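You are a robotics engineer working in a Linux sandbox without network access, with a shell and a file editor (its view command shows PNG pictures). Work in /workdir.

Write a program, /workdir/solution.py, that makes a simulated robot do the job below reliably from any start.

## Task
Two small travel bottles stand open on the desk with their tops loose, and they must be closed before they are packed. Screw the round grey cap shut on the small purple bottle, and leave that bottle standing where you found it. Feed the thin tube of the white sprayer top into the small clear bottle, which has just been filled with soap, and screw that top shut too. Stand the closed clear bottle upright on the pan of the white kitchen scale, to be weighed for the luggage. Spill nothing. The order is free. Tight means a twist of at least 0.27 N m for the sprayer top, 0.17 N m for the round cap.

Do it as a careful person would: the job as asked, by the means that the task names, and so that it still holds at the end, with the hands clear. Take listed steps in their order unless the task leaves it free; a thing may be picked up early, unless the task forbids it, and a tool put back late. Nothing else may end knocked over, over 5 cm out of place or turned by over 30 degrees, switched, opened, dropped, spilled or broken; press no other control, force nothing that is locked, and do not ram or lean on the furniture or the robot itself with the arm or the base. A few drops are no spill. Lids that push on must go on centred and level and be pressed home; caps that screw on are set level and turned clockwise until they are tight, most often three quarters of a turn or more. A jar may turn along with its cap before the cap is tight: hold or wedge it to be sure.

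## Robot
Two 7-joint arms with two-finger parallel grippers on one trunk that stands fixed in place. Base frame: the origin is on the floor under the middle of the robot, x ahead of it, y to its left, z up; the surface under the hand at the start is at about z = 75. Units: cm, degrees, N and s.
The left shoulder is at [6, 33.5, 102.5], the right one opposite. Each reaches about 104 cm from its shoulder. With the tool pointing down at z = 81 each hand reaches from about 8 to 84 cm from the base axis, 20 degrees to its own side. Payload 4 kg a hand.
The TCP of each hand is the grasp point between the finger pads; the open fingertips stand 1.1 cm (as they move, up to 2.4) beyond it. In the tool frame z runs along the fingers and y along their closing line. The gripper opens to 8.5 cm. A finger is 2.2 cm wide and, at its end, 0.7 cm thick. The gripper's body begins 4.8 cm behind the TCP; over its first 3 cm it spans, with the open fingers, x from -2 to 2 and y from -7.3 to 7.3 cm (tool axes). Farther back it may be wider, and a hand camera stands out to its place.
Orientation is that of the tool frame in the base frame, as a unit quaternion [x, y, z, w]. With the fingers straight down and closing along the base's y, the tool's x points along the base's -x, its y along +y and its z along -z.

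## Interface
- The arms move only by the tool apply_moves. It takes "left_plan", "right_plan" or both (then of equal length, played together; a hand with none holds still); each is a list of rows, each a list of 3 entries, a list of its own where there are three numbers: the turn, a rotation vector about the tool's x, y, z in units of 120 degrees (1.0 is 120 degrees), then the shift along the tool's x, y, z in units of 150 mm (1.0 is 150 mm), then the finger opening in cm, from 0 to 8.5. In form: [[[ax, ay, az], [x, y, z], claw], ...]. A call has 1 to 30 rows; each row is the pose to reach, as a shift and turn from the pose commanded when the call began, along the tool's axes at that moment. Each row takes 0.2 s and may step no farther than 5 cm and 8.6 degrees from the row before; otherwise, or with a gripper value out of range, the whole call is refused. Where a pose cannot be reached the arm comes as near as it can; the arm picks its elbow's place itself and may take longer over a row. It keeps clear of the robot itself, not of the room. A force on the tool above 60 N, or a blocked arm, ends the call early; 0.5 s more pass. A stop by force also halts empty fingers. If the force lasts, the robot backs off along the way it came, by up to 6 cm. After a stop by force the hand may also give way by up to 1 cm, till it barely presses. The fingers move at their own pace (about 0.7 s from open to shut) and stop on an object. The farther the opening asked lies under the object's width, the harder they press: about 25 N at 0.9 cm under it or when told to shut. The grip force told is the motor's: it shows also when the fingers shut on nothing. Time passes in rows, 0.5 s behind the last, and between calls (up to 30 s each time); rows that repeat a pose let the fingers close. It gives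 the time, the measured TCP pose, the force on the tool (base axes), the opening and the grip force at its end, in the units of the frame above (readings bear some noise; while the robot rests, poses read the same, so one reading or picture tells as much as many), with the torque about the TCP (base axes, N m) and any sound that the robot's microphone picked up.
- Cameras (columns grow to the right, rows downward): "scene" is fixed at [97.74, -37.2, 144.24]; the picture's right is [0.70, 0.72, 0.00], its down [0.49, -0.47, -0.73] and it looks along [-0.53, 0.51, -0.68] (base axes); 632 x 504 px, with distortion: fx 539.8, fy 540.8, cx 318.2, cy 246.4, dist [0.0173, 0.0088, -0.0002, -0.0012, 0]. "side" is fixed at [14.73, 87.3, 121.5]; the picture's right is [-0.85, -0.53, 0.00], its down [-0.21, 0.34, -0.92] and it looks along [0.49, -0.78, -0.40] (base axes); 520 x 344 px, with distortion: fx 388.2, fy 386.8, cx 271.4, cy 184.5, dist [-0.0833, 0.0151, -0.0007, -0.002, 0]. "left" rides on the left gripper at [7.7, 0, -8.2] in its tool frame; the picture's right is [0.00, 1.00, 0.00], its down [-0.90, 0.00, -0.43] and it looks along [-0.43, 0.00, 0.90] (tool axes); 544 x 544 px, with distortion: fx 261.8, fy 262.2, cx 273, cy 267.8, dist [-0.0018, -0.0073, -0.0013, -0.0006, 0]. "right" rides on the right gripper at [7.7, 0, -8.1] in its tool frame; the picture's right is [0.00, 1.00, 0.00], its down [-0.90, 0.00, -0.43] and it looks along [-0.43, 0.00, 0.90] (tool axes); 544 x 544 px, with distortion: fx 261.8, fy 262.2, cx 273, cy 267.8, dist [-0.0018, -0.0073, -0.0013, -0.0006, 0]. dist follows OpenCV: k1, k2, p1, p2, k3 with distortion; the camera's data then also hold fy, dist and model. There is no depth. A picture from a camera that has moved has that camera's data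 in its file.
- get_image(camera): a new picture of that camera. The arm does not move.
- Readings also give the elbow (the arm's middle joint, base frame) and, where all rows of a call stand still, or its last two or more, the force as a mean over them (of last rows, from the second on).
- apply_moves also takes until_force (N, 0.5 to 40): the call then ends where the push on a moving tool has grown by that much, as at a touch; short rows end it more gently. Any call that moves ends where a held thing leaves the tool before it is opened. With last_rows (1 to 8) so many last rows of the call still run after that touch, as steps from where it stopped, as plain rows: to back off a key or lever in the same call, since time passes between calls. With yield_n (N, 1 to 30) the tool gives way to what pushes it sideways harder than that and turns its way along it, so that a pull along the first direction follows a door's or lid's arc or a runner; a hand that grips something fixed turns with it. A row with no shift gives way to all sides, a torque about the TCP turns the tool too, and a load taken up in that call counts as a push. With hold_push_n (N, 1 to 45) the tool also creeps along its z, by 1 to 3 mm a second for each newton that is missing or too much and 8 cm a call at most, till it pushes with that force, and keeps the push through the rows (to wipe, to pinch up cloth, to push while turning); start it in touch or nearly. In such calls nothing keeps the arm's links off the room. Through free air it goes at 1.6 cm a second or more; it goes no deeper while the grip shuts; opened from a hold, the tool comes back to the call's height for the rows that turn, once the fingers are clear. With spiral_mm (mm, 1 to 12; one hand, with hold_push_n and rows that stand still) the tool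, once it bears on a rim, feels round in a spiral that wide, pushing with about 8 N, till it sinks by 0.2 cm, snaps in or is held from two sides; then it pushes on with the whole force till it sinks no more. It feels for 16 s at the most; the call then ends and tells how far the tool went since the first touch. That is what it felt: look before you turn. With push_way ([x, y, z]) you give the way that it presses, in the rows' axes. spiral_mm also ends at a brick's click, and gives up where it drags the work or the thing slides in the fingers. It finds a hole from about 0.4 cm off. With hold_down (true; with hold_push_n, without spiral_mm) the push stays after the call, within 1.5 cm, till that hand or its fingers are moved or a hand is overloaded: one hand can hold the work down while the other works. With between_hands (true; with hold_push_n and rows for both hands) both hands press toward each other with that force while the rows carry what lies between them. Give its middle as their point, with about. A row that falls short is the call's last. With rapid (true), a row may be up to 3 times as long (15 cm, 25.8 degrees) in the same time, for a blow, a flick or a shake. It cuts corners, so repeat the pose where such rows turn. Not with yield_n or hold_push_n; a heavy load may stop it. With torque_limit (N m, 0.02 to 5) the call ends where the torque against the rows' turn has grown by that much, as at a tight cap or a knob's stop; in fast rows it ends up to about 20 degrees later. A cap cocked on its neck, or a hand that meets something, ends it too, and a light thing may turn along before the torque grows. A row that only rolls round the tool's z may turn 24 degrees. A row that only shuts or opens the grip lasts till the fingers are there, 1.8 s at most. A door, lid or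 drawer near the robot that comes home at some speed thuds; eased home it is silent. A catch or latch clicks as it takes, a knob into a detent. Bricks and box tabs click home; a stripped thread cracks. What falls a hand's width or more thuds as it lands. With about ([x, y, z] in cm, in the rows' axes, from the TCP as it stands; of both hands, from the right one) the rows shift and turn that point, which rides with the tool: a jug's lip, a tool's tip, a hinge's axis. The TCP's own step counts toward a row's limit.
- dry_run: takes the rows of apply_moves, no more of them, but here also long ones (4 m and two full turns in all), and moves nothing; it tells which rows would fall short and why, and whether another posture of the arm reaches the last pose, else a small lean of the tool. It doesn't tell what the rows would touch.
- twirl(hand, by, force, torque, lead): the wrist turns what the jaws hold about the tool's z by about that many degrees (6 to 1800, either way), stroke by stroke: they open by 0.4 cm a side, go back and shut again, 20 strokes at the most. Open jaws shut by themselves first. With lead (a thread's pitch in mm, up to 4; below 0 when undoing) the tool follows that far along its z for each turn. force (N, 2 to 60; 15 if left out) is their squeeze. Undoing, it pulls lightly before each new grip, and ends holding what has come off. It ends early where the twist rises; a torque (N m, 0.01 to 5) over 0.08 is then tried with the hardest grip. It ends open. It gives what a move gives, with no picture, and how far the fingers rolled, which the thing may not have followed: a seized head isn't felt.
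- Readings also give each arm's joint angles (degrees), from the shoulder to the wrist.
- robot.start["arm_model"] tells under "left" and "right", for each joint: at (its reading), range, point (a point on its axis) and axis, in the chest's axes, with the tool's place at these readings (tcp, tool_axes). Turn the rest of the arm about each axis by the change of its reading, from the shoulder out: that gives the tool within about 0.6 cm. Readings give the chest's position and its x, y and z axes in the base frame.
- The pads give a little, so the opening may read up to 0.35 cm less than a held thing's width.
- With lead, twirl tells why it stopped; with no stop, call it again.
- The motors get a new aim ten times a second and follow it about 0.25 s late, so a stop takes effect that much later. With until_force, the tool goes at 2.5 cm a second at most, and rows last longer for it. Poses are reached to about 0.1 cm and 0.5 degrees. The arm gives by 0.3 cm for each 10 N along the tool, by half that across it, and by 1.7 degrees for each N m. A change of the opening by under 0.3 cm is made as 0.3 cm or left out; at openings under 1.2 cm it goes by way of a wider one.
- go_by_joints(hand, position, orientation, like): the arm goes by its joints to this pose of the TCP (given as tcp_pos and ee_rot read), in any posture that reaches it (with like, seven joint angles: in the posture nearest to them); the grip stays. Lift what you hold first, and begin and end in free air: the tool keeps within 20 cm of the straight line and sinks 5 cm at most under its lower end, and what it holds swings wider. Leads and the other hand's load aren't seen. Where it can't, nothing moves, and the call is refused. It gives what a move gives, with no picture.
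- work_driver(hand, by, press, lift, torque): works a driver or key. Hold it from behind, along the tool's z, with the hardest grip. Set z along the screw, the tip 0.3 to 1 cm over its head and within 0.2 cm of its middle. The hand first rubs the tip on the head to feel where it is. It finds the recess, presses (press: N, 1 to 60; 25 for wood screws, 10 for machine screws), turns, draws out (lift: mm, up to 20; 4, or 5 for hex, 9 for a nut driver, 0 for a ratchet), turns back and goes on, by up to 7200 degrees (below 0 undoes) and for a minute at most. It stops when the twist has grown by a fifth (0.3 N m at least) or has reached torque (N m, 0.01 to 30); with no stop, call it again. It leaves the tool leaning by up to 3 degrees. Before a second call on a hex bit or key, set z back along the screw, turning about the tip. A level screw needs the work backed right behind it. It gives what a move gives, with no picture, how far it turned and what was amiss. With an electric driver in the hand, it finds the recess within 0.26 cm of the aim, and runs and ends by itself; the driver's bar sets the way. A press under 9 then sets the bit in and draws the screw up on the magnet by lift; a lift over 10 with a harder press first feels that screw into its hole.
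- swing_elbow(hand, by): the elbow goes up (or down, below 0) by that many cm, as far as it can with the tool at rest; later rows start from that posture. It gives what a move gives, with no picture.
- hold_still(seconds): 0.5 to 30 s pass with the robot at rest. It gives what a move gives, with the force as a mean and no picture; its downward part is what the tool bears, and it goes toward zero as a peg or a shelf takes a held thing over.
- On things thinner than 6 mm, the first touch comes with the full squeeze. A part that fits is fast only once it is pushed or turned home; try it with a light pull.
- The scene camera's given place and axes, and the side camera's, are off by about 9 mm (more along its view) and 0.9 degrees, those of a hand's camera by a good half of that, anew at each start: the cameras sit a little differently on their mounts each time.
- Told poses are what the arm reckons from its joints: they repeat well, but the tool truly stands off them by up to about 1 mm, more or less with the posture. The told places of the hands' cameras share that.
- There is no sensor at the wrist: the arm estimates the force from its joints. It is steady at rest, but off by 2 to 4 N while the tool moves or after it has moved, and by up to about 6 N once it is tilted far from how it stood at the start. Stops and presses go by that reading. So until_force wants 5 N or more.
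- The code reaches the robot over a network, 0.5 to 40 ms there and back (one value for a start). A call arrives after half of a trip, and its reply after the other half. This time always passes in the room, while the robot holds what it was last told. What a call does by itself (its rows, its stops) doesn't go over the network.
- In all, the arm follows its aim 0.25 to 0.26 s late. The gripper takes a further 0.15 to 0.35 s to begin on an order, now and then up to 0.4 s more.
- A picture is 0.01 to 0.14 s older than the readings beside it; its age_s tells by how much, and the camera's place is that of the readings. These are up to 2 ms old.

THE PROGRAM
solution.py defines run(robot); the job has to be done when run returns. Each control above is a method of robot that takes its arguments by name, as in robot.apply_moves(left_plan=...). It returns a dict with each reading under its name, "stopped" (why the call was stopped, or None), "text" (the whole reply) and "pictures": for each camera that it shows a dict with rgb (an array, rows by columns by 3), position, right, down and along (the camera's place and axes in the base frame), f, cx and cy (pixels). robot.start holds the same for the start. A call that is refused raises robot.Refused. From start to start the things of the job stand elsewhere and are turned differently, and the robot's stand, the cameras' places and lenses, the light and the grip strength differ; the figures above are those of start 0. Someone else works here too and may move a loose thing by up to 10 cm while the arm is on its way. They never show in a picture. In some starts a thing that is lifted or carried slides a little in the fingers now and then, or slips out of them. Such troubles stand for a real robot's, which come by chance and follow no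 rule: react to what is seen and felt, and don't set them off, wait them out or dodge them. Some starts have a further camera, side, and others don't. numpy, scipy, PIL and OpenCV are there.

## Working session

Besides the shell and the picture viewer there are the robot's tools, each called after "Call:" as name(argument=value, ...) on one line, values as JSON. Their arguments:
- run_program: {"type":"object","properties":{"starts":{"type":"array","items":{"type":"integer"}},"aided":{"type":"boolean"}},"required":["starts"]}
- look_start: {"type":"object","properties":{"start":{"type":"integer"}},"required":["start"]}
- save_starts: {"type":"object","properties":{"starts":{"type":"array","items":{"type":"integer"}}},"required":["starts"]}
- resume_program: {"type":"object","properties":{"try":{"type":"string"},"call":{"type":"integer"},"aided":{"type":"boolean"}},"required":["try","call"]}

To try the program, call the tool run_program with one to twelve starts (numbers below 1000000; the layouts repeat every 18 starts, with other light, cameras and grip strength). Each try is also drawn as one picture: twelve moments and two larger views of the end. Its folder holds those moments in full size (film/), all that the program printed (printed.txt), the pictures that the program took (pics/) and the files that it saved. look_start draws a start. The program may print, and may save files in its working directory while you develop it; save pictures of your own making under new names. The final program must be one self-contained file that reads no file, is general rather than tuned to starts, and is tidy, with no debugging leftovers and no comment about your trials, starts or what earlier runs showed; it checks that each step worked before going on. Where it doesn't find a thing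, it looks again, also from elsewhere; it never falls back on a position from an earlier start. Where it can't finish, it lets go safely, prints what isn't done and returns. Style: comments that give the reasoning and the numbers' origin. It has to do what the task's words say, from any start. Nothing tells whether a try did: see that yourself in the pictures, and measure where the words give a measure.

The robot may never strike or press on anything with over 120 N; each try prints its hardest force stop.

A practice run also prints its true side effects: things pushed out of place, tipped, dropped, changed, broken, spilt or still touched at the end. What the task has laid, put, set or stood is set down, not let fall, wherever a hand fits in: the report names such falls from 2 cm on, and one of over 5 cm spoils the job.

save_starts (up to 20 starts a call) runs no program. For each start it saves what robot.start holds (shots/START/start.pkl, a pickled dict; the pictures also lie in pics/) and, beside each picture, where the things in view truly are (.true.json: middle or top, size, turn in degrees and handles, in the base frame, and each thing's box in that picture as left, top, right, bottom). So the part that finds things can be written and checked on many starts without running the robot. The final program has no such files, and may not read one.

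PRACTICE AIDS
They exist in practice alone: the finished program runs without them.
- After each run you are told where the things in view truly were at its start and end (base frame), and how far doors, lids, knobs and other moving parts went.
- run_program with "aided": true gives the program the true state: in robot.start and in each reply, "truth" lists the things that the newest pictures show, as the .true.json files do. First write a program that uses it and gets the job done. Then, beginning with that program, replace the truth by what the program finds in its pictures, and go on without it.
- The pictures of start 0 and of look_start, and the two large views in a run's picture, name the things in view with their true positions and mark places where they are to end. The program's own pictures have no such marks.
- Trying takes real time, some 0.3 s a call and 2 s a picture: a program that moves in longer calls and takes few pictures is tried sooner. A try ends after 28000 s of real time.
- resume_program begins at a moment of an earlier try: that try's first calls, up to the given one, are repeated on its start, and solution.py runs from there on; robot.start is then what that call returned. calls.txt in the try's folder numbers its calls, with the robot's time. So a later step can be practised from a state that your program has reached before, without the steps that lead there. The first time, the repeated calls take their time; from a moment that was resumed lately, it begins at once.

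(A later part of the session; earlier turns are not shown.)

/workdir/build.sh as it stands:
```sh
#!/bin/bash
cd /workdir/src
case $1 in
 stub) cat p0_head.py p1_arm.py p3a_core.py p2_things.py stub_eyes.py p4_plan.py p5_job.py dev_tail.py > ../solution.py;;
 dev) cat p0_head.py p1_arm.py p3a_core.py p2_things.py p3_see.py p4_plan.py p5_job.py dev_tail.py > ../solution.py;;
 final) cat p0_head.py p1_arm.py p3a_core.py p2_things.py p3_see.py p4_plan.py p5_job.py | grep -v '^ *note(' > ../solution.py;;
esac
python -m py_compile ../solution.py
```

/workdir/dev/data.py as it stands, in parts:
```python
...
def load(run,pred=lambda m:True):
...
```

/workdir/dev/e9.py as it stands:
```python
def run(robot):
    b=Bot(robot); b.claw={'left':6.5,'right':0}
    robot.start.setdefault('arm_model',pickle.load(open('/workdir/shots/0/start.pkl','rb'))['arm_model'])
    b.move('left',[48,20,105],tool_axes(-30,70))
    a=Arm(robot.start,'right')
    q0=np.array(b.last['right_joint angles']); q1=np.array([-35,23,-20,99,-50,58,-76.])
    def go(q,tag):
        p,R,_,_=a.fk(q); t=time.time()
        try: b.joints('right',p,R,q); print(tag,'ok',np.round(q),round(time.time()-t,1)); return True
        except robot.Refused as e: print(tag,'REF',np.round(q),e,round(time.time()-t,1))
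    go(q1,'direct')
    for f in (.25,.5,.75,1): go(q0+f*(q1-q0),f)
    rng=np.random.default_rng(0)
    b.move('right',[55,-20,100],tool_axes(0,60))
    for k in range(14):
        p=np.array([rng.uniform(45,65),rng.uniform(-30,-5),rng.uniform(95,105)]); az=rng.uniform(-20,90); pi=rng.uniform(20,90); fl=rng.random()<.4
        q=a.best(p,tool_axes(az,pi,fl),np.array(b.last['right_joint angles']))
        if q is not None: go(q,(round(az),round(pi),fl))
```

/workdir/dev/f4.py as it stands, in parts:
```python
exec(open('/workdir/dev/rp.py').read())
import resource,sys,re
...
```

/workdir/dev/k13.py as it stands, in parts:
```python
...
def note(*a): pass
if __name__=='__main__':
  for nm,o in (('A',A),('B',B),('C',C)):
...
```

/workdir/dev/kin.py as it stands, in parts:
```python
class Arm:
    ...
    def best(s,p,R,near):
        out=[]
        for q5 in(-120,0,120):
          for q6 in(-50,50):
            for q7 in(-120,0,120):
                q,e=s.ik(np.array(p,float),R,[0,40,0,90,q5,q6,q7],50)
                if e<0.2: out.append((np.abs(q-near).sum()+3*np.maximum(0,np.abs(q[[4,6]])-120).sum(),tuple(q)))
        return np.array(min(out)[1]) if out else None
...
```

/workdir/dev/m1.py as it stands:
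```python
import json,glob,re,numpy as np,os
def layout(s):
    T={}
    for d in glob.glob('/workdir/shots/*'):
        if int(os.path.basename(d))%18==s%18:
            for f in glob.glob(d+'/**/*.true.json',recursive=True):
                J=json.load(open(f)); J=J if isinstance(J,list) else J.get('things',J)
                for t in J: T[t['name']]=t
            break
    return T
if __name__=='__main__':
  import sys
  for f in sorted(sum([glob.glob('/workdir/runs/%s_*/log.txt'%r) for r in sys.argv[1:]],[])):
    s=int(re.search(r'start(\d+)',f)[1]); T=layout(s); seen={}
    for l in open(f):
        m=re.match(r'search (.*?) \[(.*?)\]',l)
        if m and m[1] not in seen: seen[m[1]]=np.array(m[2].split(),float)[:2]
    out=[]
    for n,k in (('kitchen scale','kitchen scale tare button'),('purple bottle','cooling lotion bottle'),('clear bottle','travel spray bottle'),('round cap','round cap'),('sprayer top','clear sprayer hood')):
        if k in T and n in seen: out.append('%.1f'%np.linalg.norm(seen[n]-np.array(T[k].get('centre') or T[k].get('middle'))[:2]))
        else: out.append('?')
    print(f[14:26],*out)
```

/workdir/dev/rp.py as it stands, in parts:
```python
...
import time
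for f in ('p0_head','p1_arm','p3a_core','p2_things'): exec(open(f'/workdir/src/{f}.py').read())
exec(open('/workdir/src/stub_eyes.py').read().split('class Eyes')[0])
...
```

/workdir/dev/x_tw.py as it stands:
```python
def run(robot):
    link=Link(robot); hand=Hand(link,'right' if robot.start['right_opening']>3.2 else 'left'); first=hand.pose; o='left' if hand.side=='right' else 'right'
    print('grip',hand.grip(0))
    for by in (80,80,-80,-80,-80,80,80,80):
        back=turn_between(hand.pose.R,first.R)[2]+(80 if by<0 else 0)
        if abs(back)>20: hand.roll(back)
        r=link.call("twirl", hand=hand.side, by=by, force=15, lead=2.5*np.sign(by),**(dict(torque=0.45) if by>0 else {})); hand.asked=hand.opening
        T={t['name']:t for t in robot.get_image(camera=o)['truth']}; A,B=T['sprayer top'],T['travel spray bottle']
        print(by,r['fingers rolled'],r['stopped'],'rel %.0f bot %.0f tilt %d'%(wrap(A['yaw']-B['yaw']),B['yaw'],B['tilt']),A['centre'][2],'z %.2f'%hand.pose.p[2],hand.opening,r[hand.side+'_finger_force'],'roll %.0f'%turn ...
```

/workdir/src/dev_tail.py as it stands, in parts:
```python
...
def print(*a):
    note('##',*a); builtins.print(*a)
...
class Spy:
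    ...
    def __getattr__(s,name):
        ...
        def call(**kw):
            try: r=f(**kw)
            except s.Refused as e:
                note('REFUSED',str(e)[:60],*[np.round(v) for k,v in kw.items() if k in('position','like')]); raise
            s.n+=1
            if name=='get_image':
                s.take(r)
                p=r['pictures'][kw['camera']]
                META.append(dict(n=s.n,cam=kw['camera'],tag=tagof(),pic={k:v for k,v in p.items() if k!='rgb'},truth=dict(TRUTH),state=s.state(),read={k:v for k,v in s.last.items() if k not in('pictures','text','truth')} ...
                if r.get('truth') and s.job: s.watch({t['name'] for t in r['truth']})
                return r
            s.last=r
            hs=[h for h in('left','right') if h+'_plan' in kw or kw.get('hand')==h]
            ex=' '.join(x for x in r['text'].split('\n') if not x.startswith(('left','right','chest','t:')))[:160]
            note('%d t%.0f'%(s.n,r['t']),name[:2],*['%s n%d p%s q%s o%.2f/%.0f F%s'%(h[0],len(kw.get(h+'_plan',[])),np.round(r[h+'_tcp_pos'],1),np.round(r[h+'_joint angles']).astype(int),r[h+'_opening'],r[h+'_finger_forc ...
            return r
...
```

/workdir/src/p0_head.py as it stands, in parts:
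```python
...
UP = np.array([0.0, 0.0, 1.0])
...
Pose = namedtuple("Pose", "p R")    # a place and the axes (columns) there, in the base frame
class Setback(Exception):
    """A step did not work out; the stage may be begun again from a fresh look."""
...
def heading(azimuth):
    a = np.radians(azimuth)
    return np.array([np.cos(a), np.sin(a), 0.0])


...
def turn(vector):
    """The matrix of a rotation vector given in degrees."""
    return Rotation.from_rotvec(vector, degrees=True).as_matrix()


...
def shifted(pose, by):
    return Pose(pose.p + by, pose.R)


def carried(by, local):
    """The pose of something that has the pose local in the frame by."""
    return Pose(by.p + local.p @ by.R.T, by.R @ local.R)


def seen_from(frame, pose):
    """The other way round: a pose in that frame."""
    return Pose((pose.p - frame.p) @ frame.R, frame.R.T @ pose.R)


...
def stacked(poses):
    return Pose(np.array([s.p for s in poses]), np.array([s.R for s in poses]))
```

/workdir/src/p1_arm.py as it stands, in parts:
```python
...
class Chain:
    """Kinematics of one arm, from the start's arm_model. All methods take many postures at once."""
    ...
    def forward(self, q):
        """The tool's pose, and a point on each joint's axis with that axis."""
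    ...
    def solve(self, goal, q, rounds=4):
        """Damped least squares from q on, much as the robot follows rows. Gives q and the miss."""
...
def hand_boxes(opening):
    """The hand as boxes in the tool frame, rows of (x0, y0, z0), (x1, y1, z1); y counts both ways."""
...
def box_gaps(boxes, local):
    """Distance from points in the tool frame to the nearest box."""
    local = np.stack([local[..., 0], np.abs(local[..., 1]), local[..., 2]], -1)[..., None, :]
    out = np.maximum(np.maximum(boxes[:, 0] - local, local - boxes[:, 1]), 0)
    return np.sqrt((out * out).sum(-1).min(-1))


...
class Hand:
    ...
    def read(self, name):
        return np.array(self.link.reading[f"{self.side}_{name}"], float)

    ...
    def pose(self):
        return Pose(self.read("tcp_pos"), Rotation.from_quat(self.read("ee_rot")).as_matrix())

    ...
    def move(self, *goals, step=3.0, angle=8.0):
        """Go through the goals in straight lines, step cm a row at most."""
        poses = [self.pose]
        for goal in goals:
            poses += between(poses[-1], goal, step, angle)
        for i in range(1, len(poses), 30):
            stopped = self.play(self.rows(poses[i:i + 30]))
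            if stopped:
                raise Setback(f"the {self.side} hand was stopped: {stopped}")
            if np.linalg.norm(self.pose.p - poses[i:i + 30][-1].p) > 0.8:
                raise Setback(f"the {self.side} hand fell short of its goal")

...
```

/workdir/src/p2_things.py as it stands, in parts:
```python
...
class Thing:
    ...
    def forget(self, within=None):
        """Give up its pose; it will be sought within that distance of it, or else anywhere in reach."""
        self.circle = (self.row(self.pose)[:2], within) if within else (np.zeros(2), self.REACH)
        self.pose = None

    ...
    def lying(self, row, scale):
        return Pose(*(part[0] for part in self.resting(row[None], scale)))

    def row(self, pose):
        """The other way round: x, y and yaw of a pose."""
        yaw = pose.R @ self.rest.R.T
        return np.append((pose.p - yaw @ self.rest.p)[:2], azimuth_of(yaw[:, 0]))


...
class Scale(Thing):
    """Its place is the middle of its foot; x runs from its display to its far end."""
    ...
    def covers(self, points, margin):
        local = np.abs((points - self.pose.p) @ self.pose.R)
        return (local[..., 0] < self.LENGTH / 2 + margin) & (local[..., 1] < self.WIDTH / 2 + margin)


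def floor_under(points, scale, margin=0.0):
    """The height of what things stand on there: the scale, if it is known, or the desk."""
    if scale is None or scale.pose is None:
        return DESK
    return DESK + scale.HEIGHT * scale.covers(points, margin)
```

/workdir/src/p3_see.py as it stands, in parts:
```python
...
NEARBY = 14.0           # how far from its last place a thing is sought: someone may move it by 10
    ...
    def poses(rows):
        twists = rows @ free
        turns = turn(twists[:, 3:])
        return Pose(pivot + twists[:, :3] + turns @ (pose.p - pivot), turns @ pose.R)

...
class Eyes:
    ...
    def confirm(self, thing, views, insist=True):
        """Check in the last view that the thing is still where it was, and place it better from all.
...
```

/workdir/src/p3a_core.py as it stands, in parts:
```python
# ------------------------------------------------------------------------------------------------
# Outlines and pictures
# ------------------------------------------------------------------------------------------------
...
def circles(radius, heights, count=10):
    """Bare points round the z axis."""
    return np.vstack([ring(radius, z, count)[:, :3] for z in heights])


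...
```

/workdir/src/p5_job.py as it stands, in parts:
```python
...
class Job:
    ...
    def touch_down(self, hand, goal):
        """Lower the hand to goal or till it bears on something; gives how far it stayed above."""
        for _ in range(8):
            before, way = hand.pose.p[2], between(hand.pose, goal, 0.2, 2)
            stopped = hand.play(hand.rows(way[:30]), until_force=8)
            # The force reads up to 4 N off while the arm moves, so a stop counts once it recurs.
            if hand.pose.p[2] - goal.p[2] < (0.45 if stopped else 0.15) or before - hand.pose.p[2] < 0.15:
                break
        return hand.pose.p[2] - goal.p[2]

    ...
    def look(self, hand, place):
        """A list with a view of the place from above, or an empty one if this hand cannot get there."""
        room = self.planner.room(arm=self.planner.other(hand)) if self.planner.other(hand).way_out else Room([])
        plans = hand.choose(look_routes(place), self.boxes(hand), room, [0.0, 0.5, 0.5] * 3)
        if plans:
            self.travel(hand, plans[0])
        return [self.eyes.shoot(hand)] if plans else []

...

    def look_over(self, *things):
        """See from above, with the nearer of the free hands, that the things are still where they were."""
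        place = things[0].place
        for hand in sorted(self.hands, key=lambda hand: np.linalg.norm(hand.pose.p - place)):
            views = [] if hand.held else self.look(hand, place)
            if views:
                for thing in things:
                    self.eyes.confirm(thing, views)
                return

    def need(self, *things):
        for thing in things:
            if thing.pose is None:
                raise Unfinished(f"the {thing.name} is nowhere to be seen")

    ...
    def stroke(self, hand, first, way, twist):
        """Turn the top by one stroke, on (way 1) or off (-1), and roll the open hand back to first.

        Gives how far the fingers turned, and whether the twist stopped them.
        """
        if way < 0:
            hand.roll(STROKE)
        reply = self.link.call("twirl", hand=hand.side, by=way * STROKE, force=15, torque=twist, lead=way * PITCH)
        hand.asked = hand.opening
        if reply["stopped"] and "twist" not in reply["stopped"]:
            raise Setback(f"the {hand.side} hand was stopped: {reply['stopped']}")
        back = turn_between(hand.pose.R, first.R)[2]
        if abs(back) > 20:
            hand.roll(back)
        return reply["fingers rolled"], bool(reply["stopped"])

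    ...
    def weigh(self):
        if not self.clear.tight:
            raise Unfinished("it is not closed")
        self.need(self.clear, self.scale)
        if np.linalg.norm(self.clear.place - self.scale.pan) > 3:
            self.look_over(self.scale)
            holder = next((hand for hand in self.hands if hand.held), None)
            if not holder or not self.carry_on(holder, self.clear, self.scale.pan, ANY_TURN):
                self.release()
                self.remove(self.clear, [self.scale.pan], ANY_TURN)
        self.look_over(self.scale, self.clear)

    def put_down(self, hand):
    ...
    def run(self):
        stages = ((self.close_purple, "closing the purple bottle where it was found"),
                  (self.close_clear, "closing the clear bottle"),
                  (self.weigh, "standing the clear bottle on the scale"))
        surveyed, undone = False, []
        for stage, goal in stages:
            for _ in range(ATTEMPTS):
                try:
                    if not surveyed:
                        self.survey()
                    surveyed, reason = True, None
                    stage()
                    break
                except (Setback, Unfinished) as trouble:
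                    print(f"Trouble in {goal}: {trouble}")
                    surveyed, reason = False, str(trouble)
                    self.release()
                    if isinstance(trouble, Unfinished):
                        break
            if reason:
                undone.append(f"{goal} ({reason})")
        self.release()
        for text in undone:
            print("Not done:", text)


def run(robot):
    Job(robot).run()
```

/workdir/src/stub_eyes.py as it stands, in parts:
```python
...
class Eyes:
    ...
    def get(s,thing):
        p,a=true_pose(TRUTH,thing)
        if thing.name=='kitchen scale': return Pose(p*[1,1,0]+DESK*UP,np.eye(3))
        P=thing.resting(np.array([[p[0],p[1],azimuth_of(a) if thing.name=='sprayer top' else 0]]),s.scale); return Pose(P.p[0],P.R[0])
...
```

```bash
cd /workdir; cat > /tmp/e4.py <<'E'
import sys; sys.path.insert(0,'/workdir/dev'); from ed import *
cut('p5_job.py','    def look_over(','    def need(','''    def check_scale(self):
        """See from above, with the nearer of the free hands, that the scale is still where it was."""
        for hand in sorted(self.hands, key=lambda hand: np.linalg.norm(hand.pose.p - self.scale.place)):
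            views = [] if hand.held else self.look(hand, self.scale.place)
            if views:
                self.eyes.confirm(self.scale, views)
                return

''')
sub('p5_job.py',('self.look_over(self.scale)\n','self.check_scale()\n'),('        self.look_over(self.scale, self.clear)\n','            self.check_scale()\n'),
('''            if hand.pose.p[2] - goal.p[2] < (0.45 if stopped else 0.15) or before - hand.pose.p[2] < 0.15:
                break
''','''            if stopped and (hand.pose.p[2] - goal.p[2] < 0.45 or before - hand.pose.p[2] < 0.15):
                break
            if not stopped and len(way) <= 30:
                break
'''))
sub('p1_arm.py',('''            if np.linalg.norm(self.pose.p - poses[i:i + 30][-1].p) > 0.8:
''','''            # A move that begins while the hand presses on something ends up to 1 off.
            if np.linalg.norm(self.pose.p - poses[i:i + 30][-1].p) > 1.4:
'''))
E
python /tmp/e4.py; ./build.sh dev; cat > dev/m2.py <<'E'
from m1 import *
for s in range(18):
    T=layout(s); c=lambda n:np.array(T[n].get('centre') or T[n].get('top'))[:2] if n in T else np.array([np.nan]*2)
    o=c('round cap')-[52,-12]
    print(s,'off',o.round(1),*['%s %s'%(k,(c(n)-o).round(0)) for k,n in (('pur','cooling lotion bottle'),('clr','travel spray bottle'),('sca','kitchen scale'),('hood','clear sprayer hood'),('soap','hand soap bottle'),('tis','crumpled tissue'))],T.get('sprayer top',{}).get('yaw'),T['kitchen scale'].get('yaw'))
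E
cd dev; python m2.py
```

```text
Traceback (most recent call last):
  File "/workdir/dev/m2.py", line 5, in <module>
    print(s,'off',o.round(1),*['%s %s'%(k,(c(n)-o).round(0)) for k,n in (('pur','cooling lotion bottle'),('clr','travel spray bottle'),('sca','kitchen scale'),('hood','clear sprayer hood'),('soap','hand soap bottle'),('tis','crumpled tissue'))],T.get('sprayer top',{}).get('yaw'),T['kitchen scale'].get('yaw'))
                                                                                                                                                                                                                                                                                        ~^^^^^^^^^^^^^^^^^
KeyError: 'kitchen scale'
```

View /workdir/runs/029_start68/film.png

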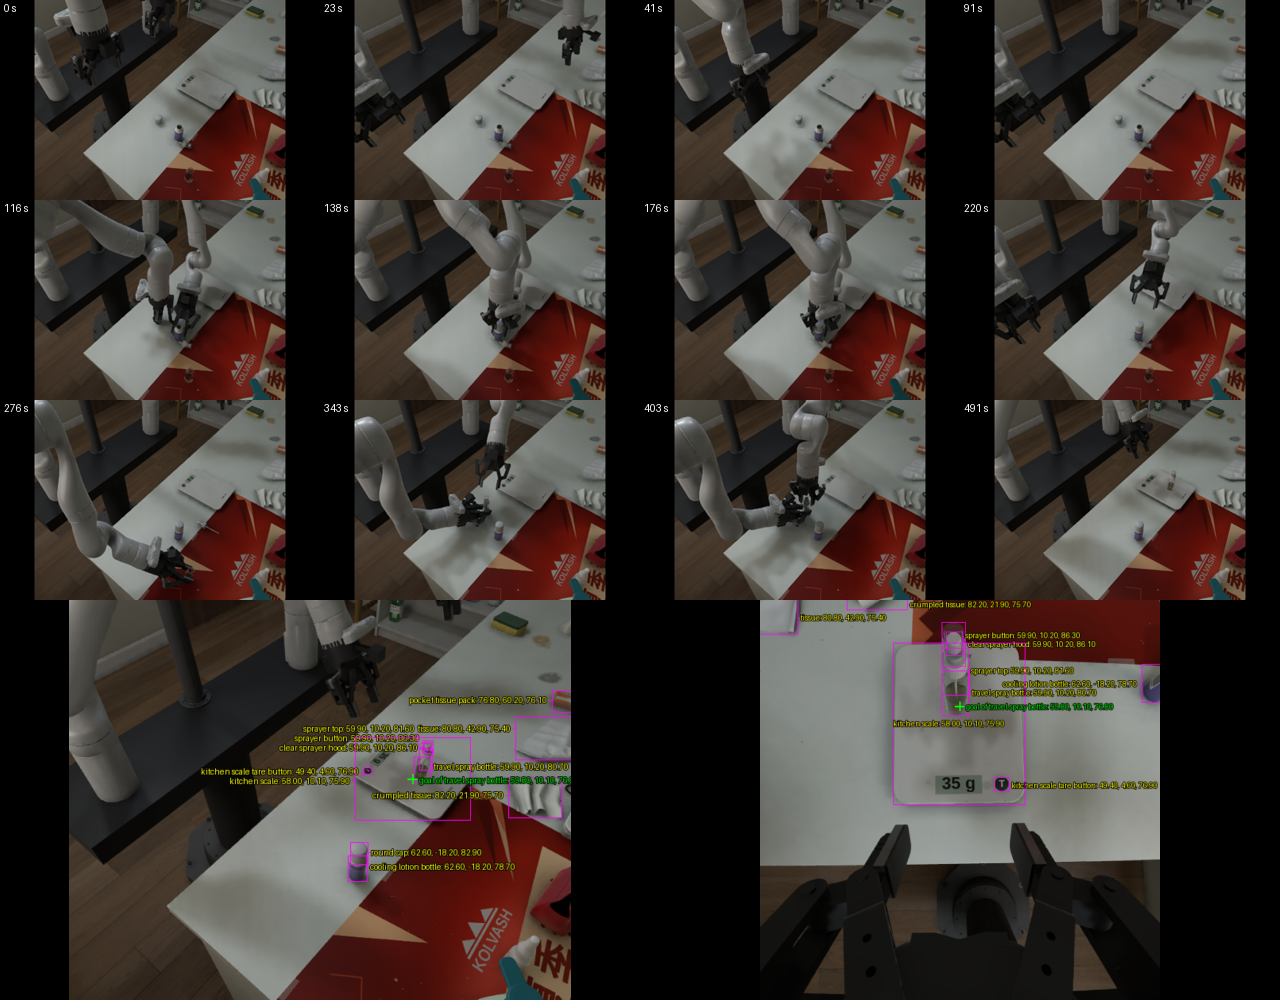

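```bash
cd /workdir/dev; sed -i "s/('sca','kitchen scale')/('sca','kitchen scale pan')/; s/,T\['kitchen scale'\].get('yaw')//; s/,('tis','crumpled tissue')//" m2.py; python m2.py
```

```text
0 off [0. 5.] pur [62. 21.] clr [ 71. -21.] sca [60. 42.] hood [66. -7.] soap [nan nan] -24.0
1 off [5. 5.] pur [64.  5.] clr [ 81. -14.] sca [60. 32.] hood [66. -7.] soap [nan nan] -24.0
2 off [0. 5.] pur [43. -1.] clr [ 77. -17.] sca [60. 11.] hood [66. -7.] soap [nan nan] -24.0
3 off [ 0. -5.] pur [44. -3.] clr [81.  6.] sca [60. 10.] hood [66. -7.] soap [nan nan] -24.0
4 off [-5. -5.] pur [ 42. -23.] clr [75. -1.] sca [60.  6.] hood [66. -7.] soap [nan nan] -24.0
5 off [ 0. -5.] pur [ 44. -13.] clr [ 78. -24.] sca [60. 10.] hood [66. -7.] soap [nan nan] -24.0
6 off [5. 0.] pur [63.  6.] clr [ 72. -16.] sca [60. 41.] hood [66. -7.] soap [nan nan] -24.0
7 off [0. 5.] pur [45.  6.] clr [ 78. -11.] sca [60. 33.] hood [66. -7.] soap [nan nan] -24.0
8 off [5. 0.] pur [44. 10.] clr [75. -0.] sca [56. 24.] hood [66. -7.] soap [nan nan] -24.0
9 off [5. 0.] pur [58.  6.] clr [85.  2.] sca [50. 24.] hood [66. -7.] soap [nan nan] -24.0
10 off [0. 0.] pur [ 58. -32.] clr [78. -8.] sca [60. 11.] hood [66. -7.] soap [nan nan] -24.0
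11 off [5. 5.] pur [ 58. -34.] clr [76. 14.] sca [60.  5.] hood [66. -7.] soap [nan nan] -24.0
12 off [-5.  5.] pur [57. 10.] clr [82.  0.] sca [50. 24.] hood [66. -7.] soap [nan nan] -24.0
13 off [5. 0.] pur [62. 28.] clr [ 74. -11.] sca [60. 40.] hood [66. -7.] soap [nan nan] -24.0
14 off [ 0. -5.] pur [ 63. -13.] clr [ 75. -24.] sca [60. 15.] hood [ 68. -14.] soap [nan nan] -67.0
15 off [5. 0.] pur [62.  2.] clr [ 82. -11.] sca [60. 14.] hood [66. -7.] soap [nan nan] -24.0
16 off [0. 0.] pur [42. 24.] clr [70.  8.] sca [60. 39.] hood [66. -7.] soap [nan nan] -24.0
17 off [0. 0.] pur [43. 20.] clr [75. -6.] sca [60. 30.] hood [66. -7.] soap [nan nan] -24.0
```

View /workdir/start0/pics/000_scene.png

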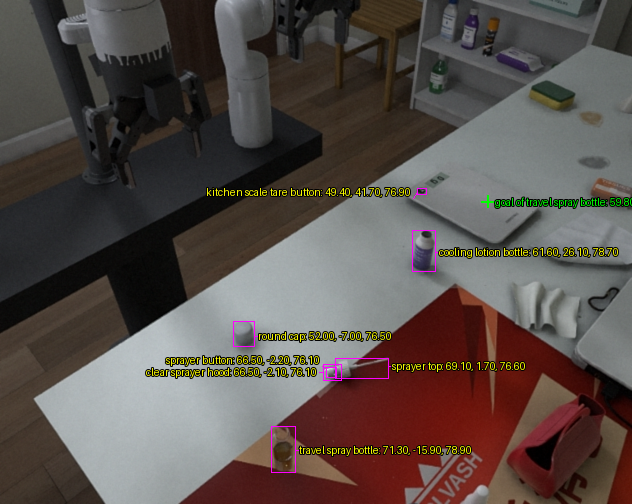

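```bash
cd /workdir; cat > dev/mc.py <<'E'
import os; os.environ['OPENBLAS_NUM_THREADS']='1'
import pickle,numpy as np,time,sys,traceback,builtins,copy
exec(''.join(open(f'/workdir/src/{f}.py').read() for f in('p0_head','p1_arm','p3a_core','p2_things','p3_see','p4_plan','p5_job')))
START=pickle.load(open('/workdir/shots/0/start.pkl','rb')); START.pop('pictures',None)
LOG=[]
def note(*a): pass
def print(*a): LOG.append(' '.join(map(str,a)).replace('Trouble in ','').replace('closing the ','').replace(' where it was found',''))
class FakeEyes:
    def __init__(s,link,scale): s.R=link.robot; s.doubts=[]; s.scale=scale
    def shoot(s,hand): pass
    def calibrate(s,*a): pass
    def find(s,things,views,len_):
        for t in things:
            if t.pose is not None: t.forget(NEARBY)
            p=s.R.T.get(t)
            if p is not None and t not in s.R.on and np.linalg.norm(t.row(p)[:2]-t.circle[0])<t.circle[1]: t.pose=p
    def confirm(s,t,views,insist=True):
        p=s.R.T[t]
        if np.linalg.norm(p.p-t.place)>1.6:
            if insist: raise Setback(f'the {t.name} is not where it was')
        else: t.pose=p
    def sight_stood(s,hand): hand.held.pose=s.R.T[hand.held]; hand.in_hand=seen_from(hand.pose,hand.held.pose)
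    def sight_carried(s,hand): pass
    def sight_top(s,hand,holder): hand.in_hand=seen_from(hand.pose,s.R.T[hand.held])
Eyes=FakeEyes
class Fake:
    class Refused(Exception): pass
    def __init__(s):
        s.start=copy.deepcopy(START); s.C={h:Chain(START,h) for h in('left','right')}
        s.q={h:s.C[h].at.astype(float) for h in s.C}; s.o={h:8.5 for h in s.C}; s.att={h:None for h in s.C}; s.T={}; s.on={}; s.turned={}; s.n=0; s.hits={}; s.event=None
    def pose(s,h): t=s.C[h].forward(s.q[h][None])[0]; return Pose(t.p[0],t.R[0])
    def reply(s,**k):
        r=dict(stopped=None,**k) if 'stopped' not in k else k; s.n+=1
        if s.n>3000: raise RuntimeError('endless')
        for h in s.C:
            p=s.pose(h); r.update({h+'_tcp_pos':p.p,h+'_ee_rot':Rotation.from_matrix(p.R).as_quat(),h+'_joint angles':s.q[h],h+'_opening':s.o[h]})
        return r
    def follow(s,h):
        P=s.pose(h)
        if s.att[h]: t,loc=s.att[h]; s.T[t]=carried(P,loc)
        for top,b in s.on.items(): s.T[top]=carried(s.T[b],top.seat)
        mine=s.att[h] and s.att[h][0]
        for t,p in s.T.items():
            if t is mine or s.on.get(t) is mine and mine or np.linalg.norm(p.p-P.p)>35: continue
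            hull=circles(t.radius,np.linspace(.5,t.mouth,8)) if isinstance(t,Bottle) else t.hull
            pts=hull@p.R.T+p.p; g=box_gaps(hand_boxes(s.o[h]+.9),(pts-P.p)@P.R).min()
            if isinstance(mine,Bottle): a=s.T[mine].p; near=pts[pts[:,2]>a[2]+.1]; g=min(g,np.linalg.norm(near[:,:2]-a[:2],axis=1).min(initial=9)-mine.radius)
            if g<=0: s.hits.setdefault((h[0],t.name),s.n)
    def go_by_joints(s,hand,position,orientation,like):
        q,miss=s.C[hand].solve(Pose(np.array([position]),Rotation.from_quat(orientation).as_matrix()[None]),np.array([like]),8)
        if miss[0]>.5: raise s.Refused('no way')
        for x in np.linspace(s.q[hand],q[0],6)[1:]: s.q[hand]=x; s.follow(hand)
        if s.event and s.event(s,hand): return s.reply(stopped='the thing left the tool')
        return s.reply()
    def grip(s,h,o):
        P=s.pose(h)
        if o>s.o[h]+.05:
            s.o[h]=o
            if s.att[h]:
                t=s.att[h][0]; s.att[h]=None; p=s.T[t]
                b=next((b for b in s.T if isinstance(b,Bottle) and b.top is t and np.linalg.norm(p.p-s.T[b].p-t.seat.p)<.6),None)
                if b: s.on[t]=b; s.turned[t]=0
                else:
                    new=t.lying(t.row(p),s.scale())
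                    if np.linalg.norm(new.p-p.p)>1: LOG.append('FALL %s %.1f'%(t.name,np.linalg.norm(new.p-p.p)))
                    s.T[t]=new
        elif o<s.o[h]-.05 and not s.att[h]:
            s.o[h]=o; c=P.p+1.2*P.R[:,2]; best=None
            for t,p in s.T.items():
                if isinstance(t,Scale): continue
                lo,hi=(1,6) if isinstance(t,Bottle) else (1,3) if isinstance(t,Cap) else (-3,0)
                d=np.linalg.norm(p.p+np.linspace(lo,hi,9)[:,None]*p.R[:,2]-c,axis=1).min()
                if d<1.6 and (not best or d<best[0]): best=(d,t)
            if best and o<2*best[1].radius:
                t=best[1]; s.o[h]=2*t.radius
                if t not in s.on: s.att[h]=(t,seen_from(P,s.T[t]))
    def scale(s):
        t=next(t for t in s.T if isinstance(t,Scale)); c=Scale(); c.pose=s.T[t]; return c
    def apply_moves(s,until_force=None,**k):
        (name,rows),=k.items(); h=name[:-5]; P=s.pose(h); assert 1<=len(rows)<=30
        for w,d,o in rows:
            goal=Pose(P.p+P.R@d*15,P.R@turn(np.array(w)*120))
            s.q[h]=s.C[h].solve(stacked([goal]),s.q[h][None],6)[0][0]; s.grip(h,o); s.follow(h)
            if until_force and s.att[h]:
                t=s.att[h][0]; p=s.T[t].p
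                if isinstance(t,Bottle): z=floor_under(p,s.scale(),t.radius)
                else: z=max([s.T[b].p[2]+t.seat.p[2] for b in s.T if isinstance(b,Bottle) and np.linalg.norm(s.T[b].p[:2]-p[:2])<1]+[0])
                if p[2]<z:
                    s.q[h]=s.C[h].solve(stacked([shifted(goal,(z-p[2])*UP)]),s.q[h][None],6)[0][0]; s.follow(h); return s.reply(stopped='touch')
        if s.event and s.event(s,h): return s.reply(stopped='the thing left the tool')
        return s.reply()
    def twirl(s,hand,by,force,torque,lead):
        s.grip(hand,s.o[hand]+1.3); c=s.pose(hand).p; t=min(s.on,key=lambda t:np.linalg.norm(s.T[t].p-c))
        r=min(by,t.THREAD-s.turned[t]); s.turned[t]+=r; P=s.pose(hand); s.o[hand]=2*t.radius+1.3
        for a in np.linspace(0,r,6): s.q[hand]=s.C[hand].solve(stacked([Pose(P.p,P.R@turn([0,0,a]))]),s.q[hand][None],4)[0][0]
        return s.reply(**{'fingers rolled':r,'stopped':'twist' if r<by else None})
def clear_of(t,pose,T,gap=0.6):
    hull=lambda t,p:(t.hull@p.R.T+p.p)[:,:2]
    for o,p in T.items():
        if o is t: continue
        for a,pa,b,pb in((t,pose,o,p),(o,p,t,pose)):
            if isinstance(a,Scale):
                c=Scale(); c.pose=pa
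                if c.covers(b.hull@pb.R.T+pb.p,gap).any(): return False
        if np.linalg.norm(hull(t,pose)[:,None]-hull(o,p),axis=2).min()<gap or np.linalg.norm(pose.p[:2]-p.p[:2])<2.5: return False
    return True
def trial(seed,mode):
    g=np.random.default_rng(seed); LOG.clear(); R=Fake(); j=Job(R); off=np.r_[g.choice([-5,0,5],2),0]; T=R.T
    T[j.cap]=j.cap.lying(off+[52,-12,0],None); T[j.sprayer]=j.sprayer.lying(off+[67.5,-5.5,56],None)
    for t,gen in((j.scale,lambda:[min(49.4,g.uniform(38,75)),g.uniform(-1,37),0]),(j.purple,lambda:[g.uniform(41,65),g.uniform(-35,30),0]),(j.clear,lambda:[g.uniform(69,85),g.uniform(-26,15),0])):
        while True:
            p=t.lying(off+gen(),None)
            if clear_of(t,p,T): T[t]=p; break
    desc=' '.join('%s%s'%(t.name[:2],t.row(T[t]).round()[:2].astype(int)) for t in j.things)
    home=[T[j.purple].p]; what=['']
    def shove(t,far,yaw):
        for _ in range(99):
            p=t.lying(t.row(T[t])+far*heading(g.uniform(0,360))+[0,0,yaw*g.uniform(-1,1)],None)
            if clear_of(t,p,T) and 40<p.p[0]-off[0]<85 and p.p[1]-off[1]>-35: T[t]=p; break
        else: T[t]=t.lying(t.row(T[t]),None)
        what[0]+=' %s->%s'%(t.name,t.row(T[t]).round())
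    if mode=='move':
        victim=j.things[g.integers(5)]
        def ev(R,h):
            if R.n>24 and R.att[h] is None and np.linalg.norm(R.pose(h).p-T[victim].p)<22 and victim not in R.on and not any(a and a[0] is victim for a in R.att.values()):
                R.event=None; shove(victim,g.uniform(4,10),0 if victim is j.scale else 40); home[0]=T[j.purple].p if victim is j.purple else home[0]
        R.event=ev
    if mode=='drop':
        victim=j.things[g.integers(2,5)]
        def ev(R,h):
            if R.att[h] and R.att[h][0] is victim and T[victim].p[2]>75.8+1.5*isinstance(victim,Top) and g.random()<.4:
                R.event=None; R.att[h]=None; R.o[h]=0; shove(victim,g.uniform(0,12) if isinstance(victim,Top) else .5,180); return True
        R.event=ev
    t0=time.process_time()
    try: j.run()
    except Exception: LOG.append(traceback.format_exc()[-700:])
    ok=all(R.turned.get(t)==t.THREAD for t in(j.cap,j.sprayer)) and np.linalg.norm(T[j.purple].p-home[0])<1.5 and np.linalg.norm(T[j.clear].p-R.scale().pan)<3.5 and not any(R.att.values())
    return ok,'%d %s n%d %.0fs %s%s %s %s'%(seed,'ok' if ok else 'FAIL',R.n,time.process_time()-t0,desc,what[0],R.hits or '',LOG or ''),bool(R.hits or len(LOG)>(mode!='plain'))
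if __name__=='__main__':
    import multiprocessing as mp,functools
    mode=sys.argv[1]; seeds=range(int(sys.argv[2]),int(sys.argv[3])) if sys.argv[2][0]!=',' else [int(x) for x in sys.argv[2][1:].split(',')]; n=0
    with mp.Pool(2) as P:
        for ok,text,odd in P.imap(functools.partial(trial,mode=mode),seeds):
            n+=ok
            if odd or not ok or len(seeds)<9: builtins.print(text[:900],flush=True)
    builtins.print(n,'of',len(seeds))
E
time python dev/mc.py plain 0 6
```

```text
0 FAIL n79 4s ki[53  1] pu[46 18] cl[89 -1] sp[72 -6] ro[ 57 -12]  ['clear bottle: no two hands get at the clear bottle and its top', 'standing the clear bottle on the scale: it is not closed', 'Not done: clear bottle (no two hands get at the clear bottle and its top)', 'Not done: standing the clear bottle on the scale (it is not closed)']
1 ok n151 17s ki[49  4] pu[ 64 -15] cl[76  8] sp[68 -6] ro[ 52 -12]  
2 ok n134 6s ki[54 25] pu[48 -1] cl[ 86 -23] sp[ 72 -10] ro[ 57 -17]  
3 ok n123 10s ki[52 24] pu[ 60 -34] cl[ 81 -11] sp[ 72 -10] ro[ 57 -17]  
4 ok n126 6s ki[54 41] pu[48  9] cl[80 12] sp[72  0] ro[57 -7]  
5 ok n130 9s ki[54 24] pu[ 53 -26] cl[80 -4] sp[72  0] ro[57 -7]  
5 of 6
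real	0m30.133s
user	0m52.736s
sys	0m0.334s
```

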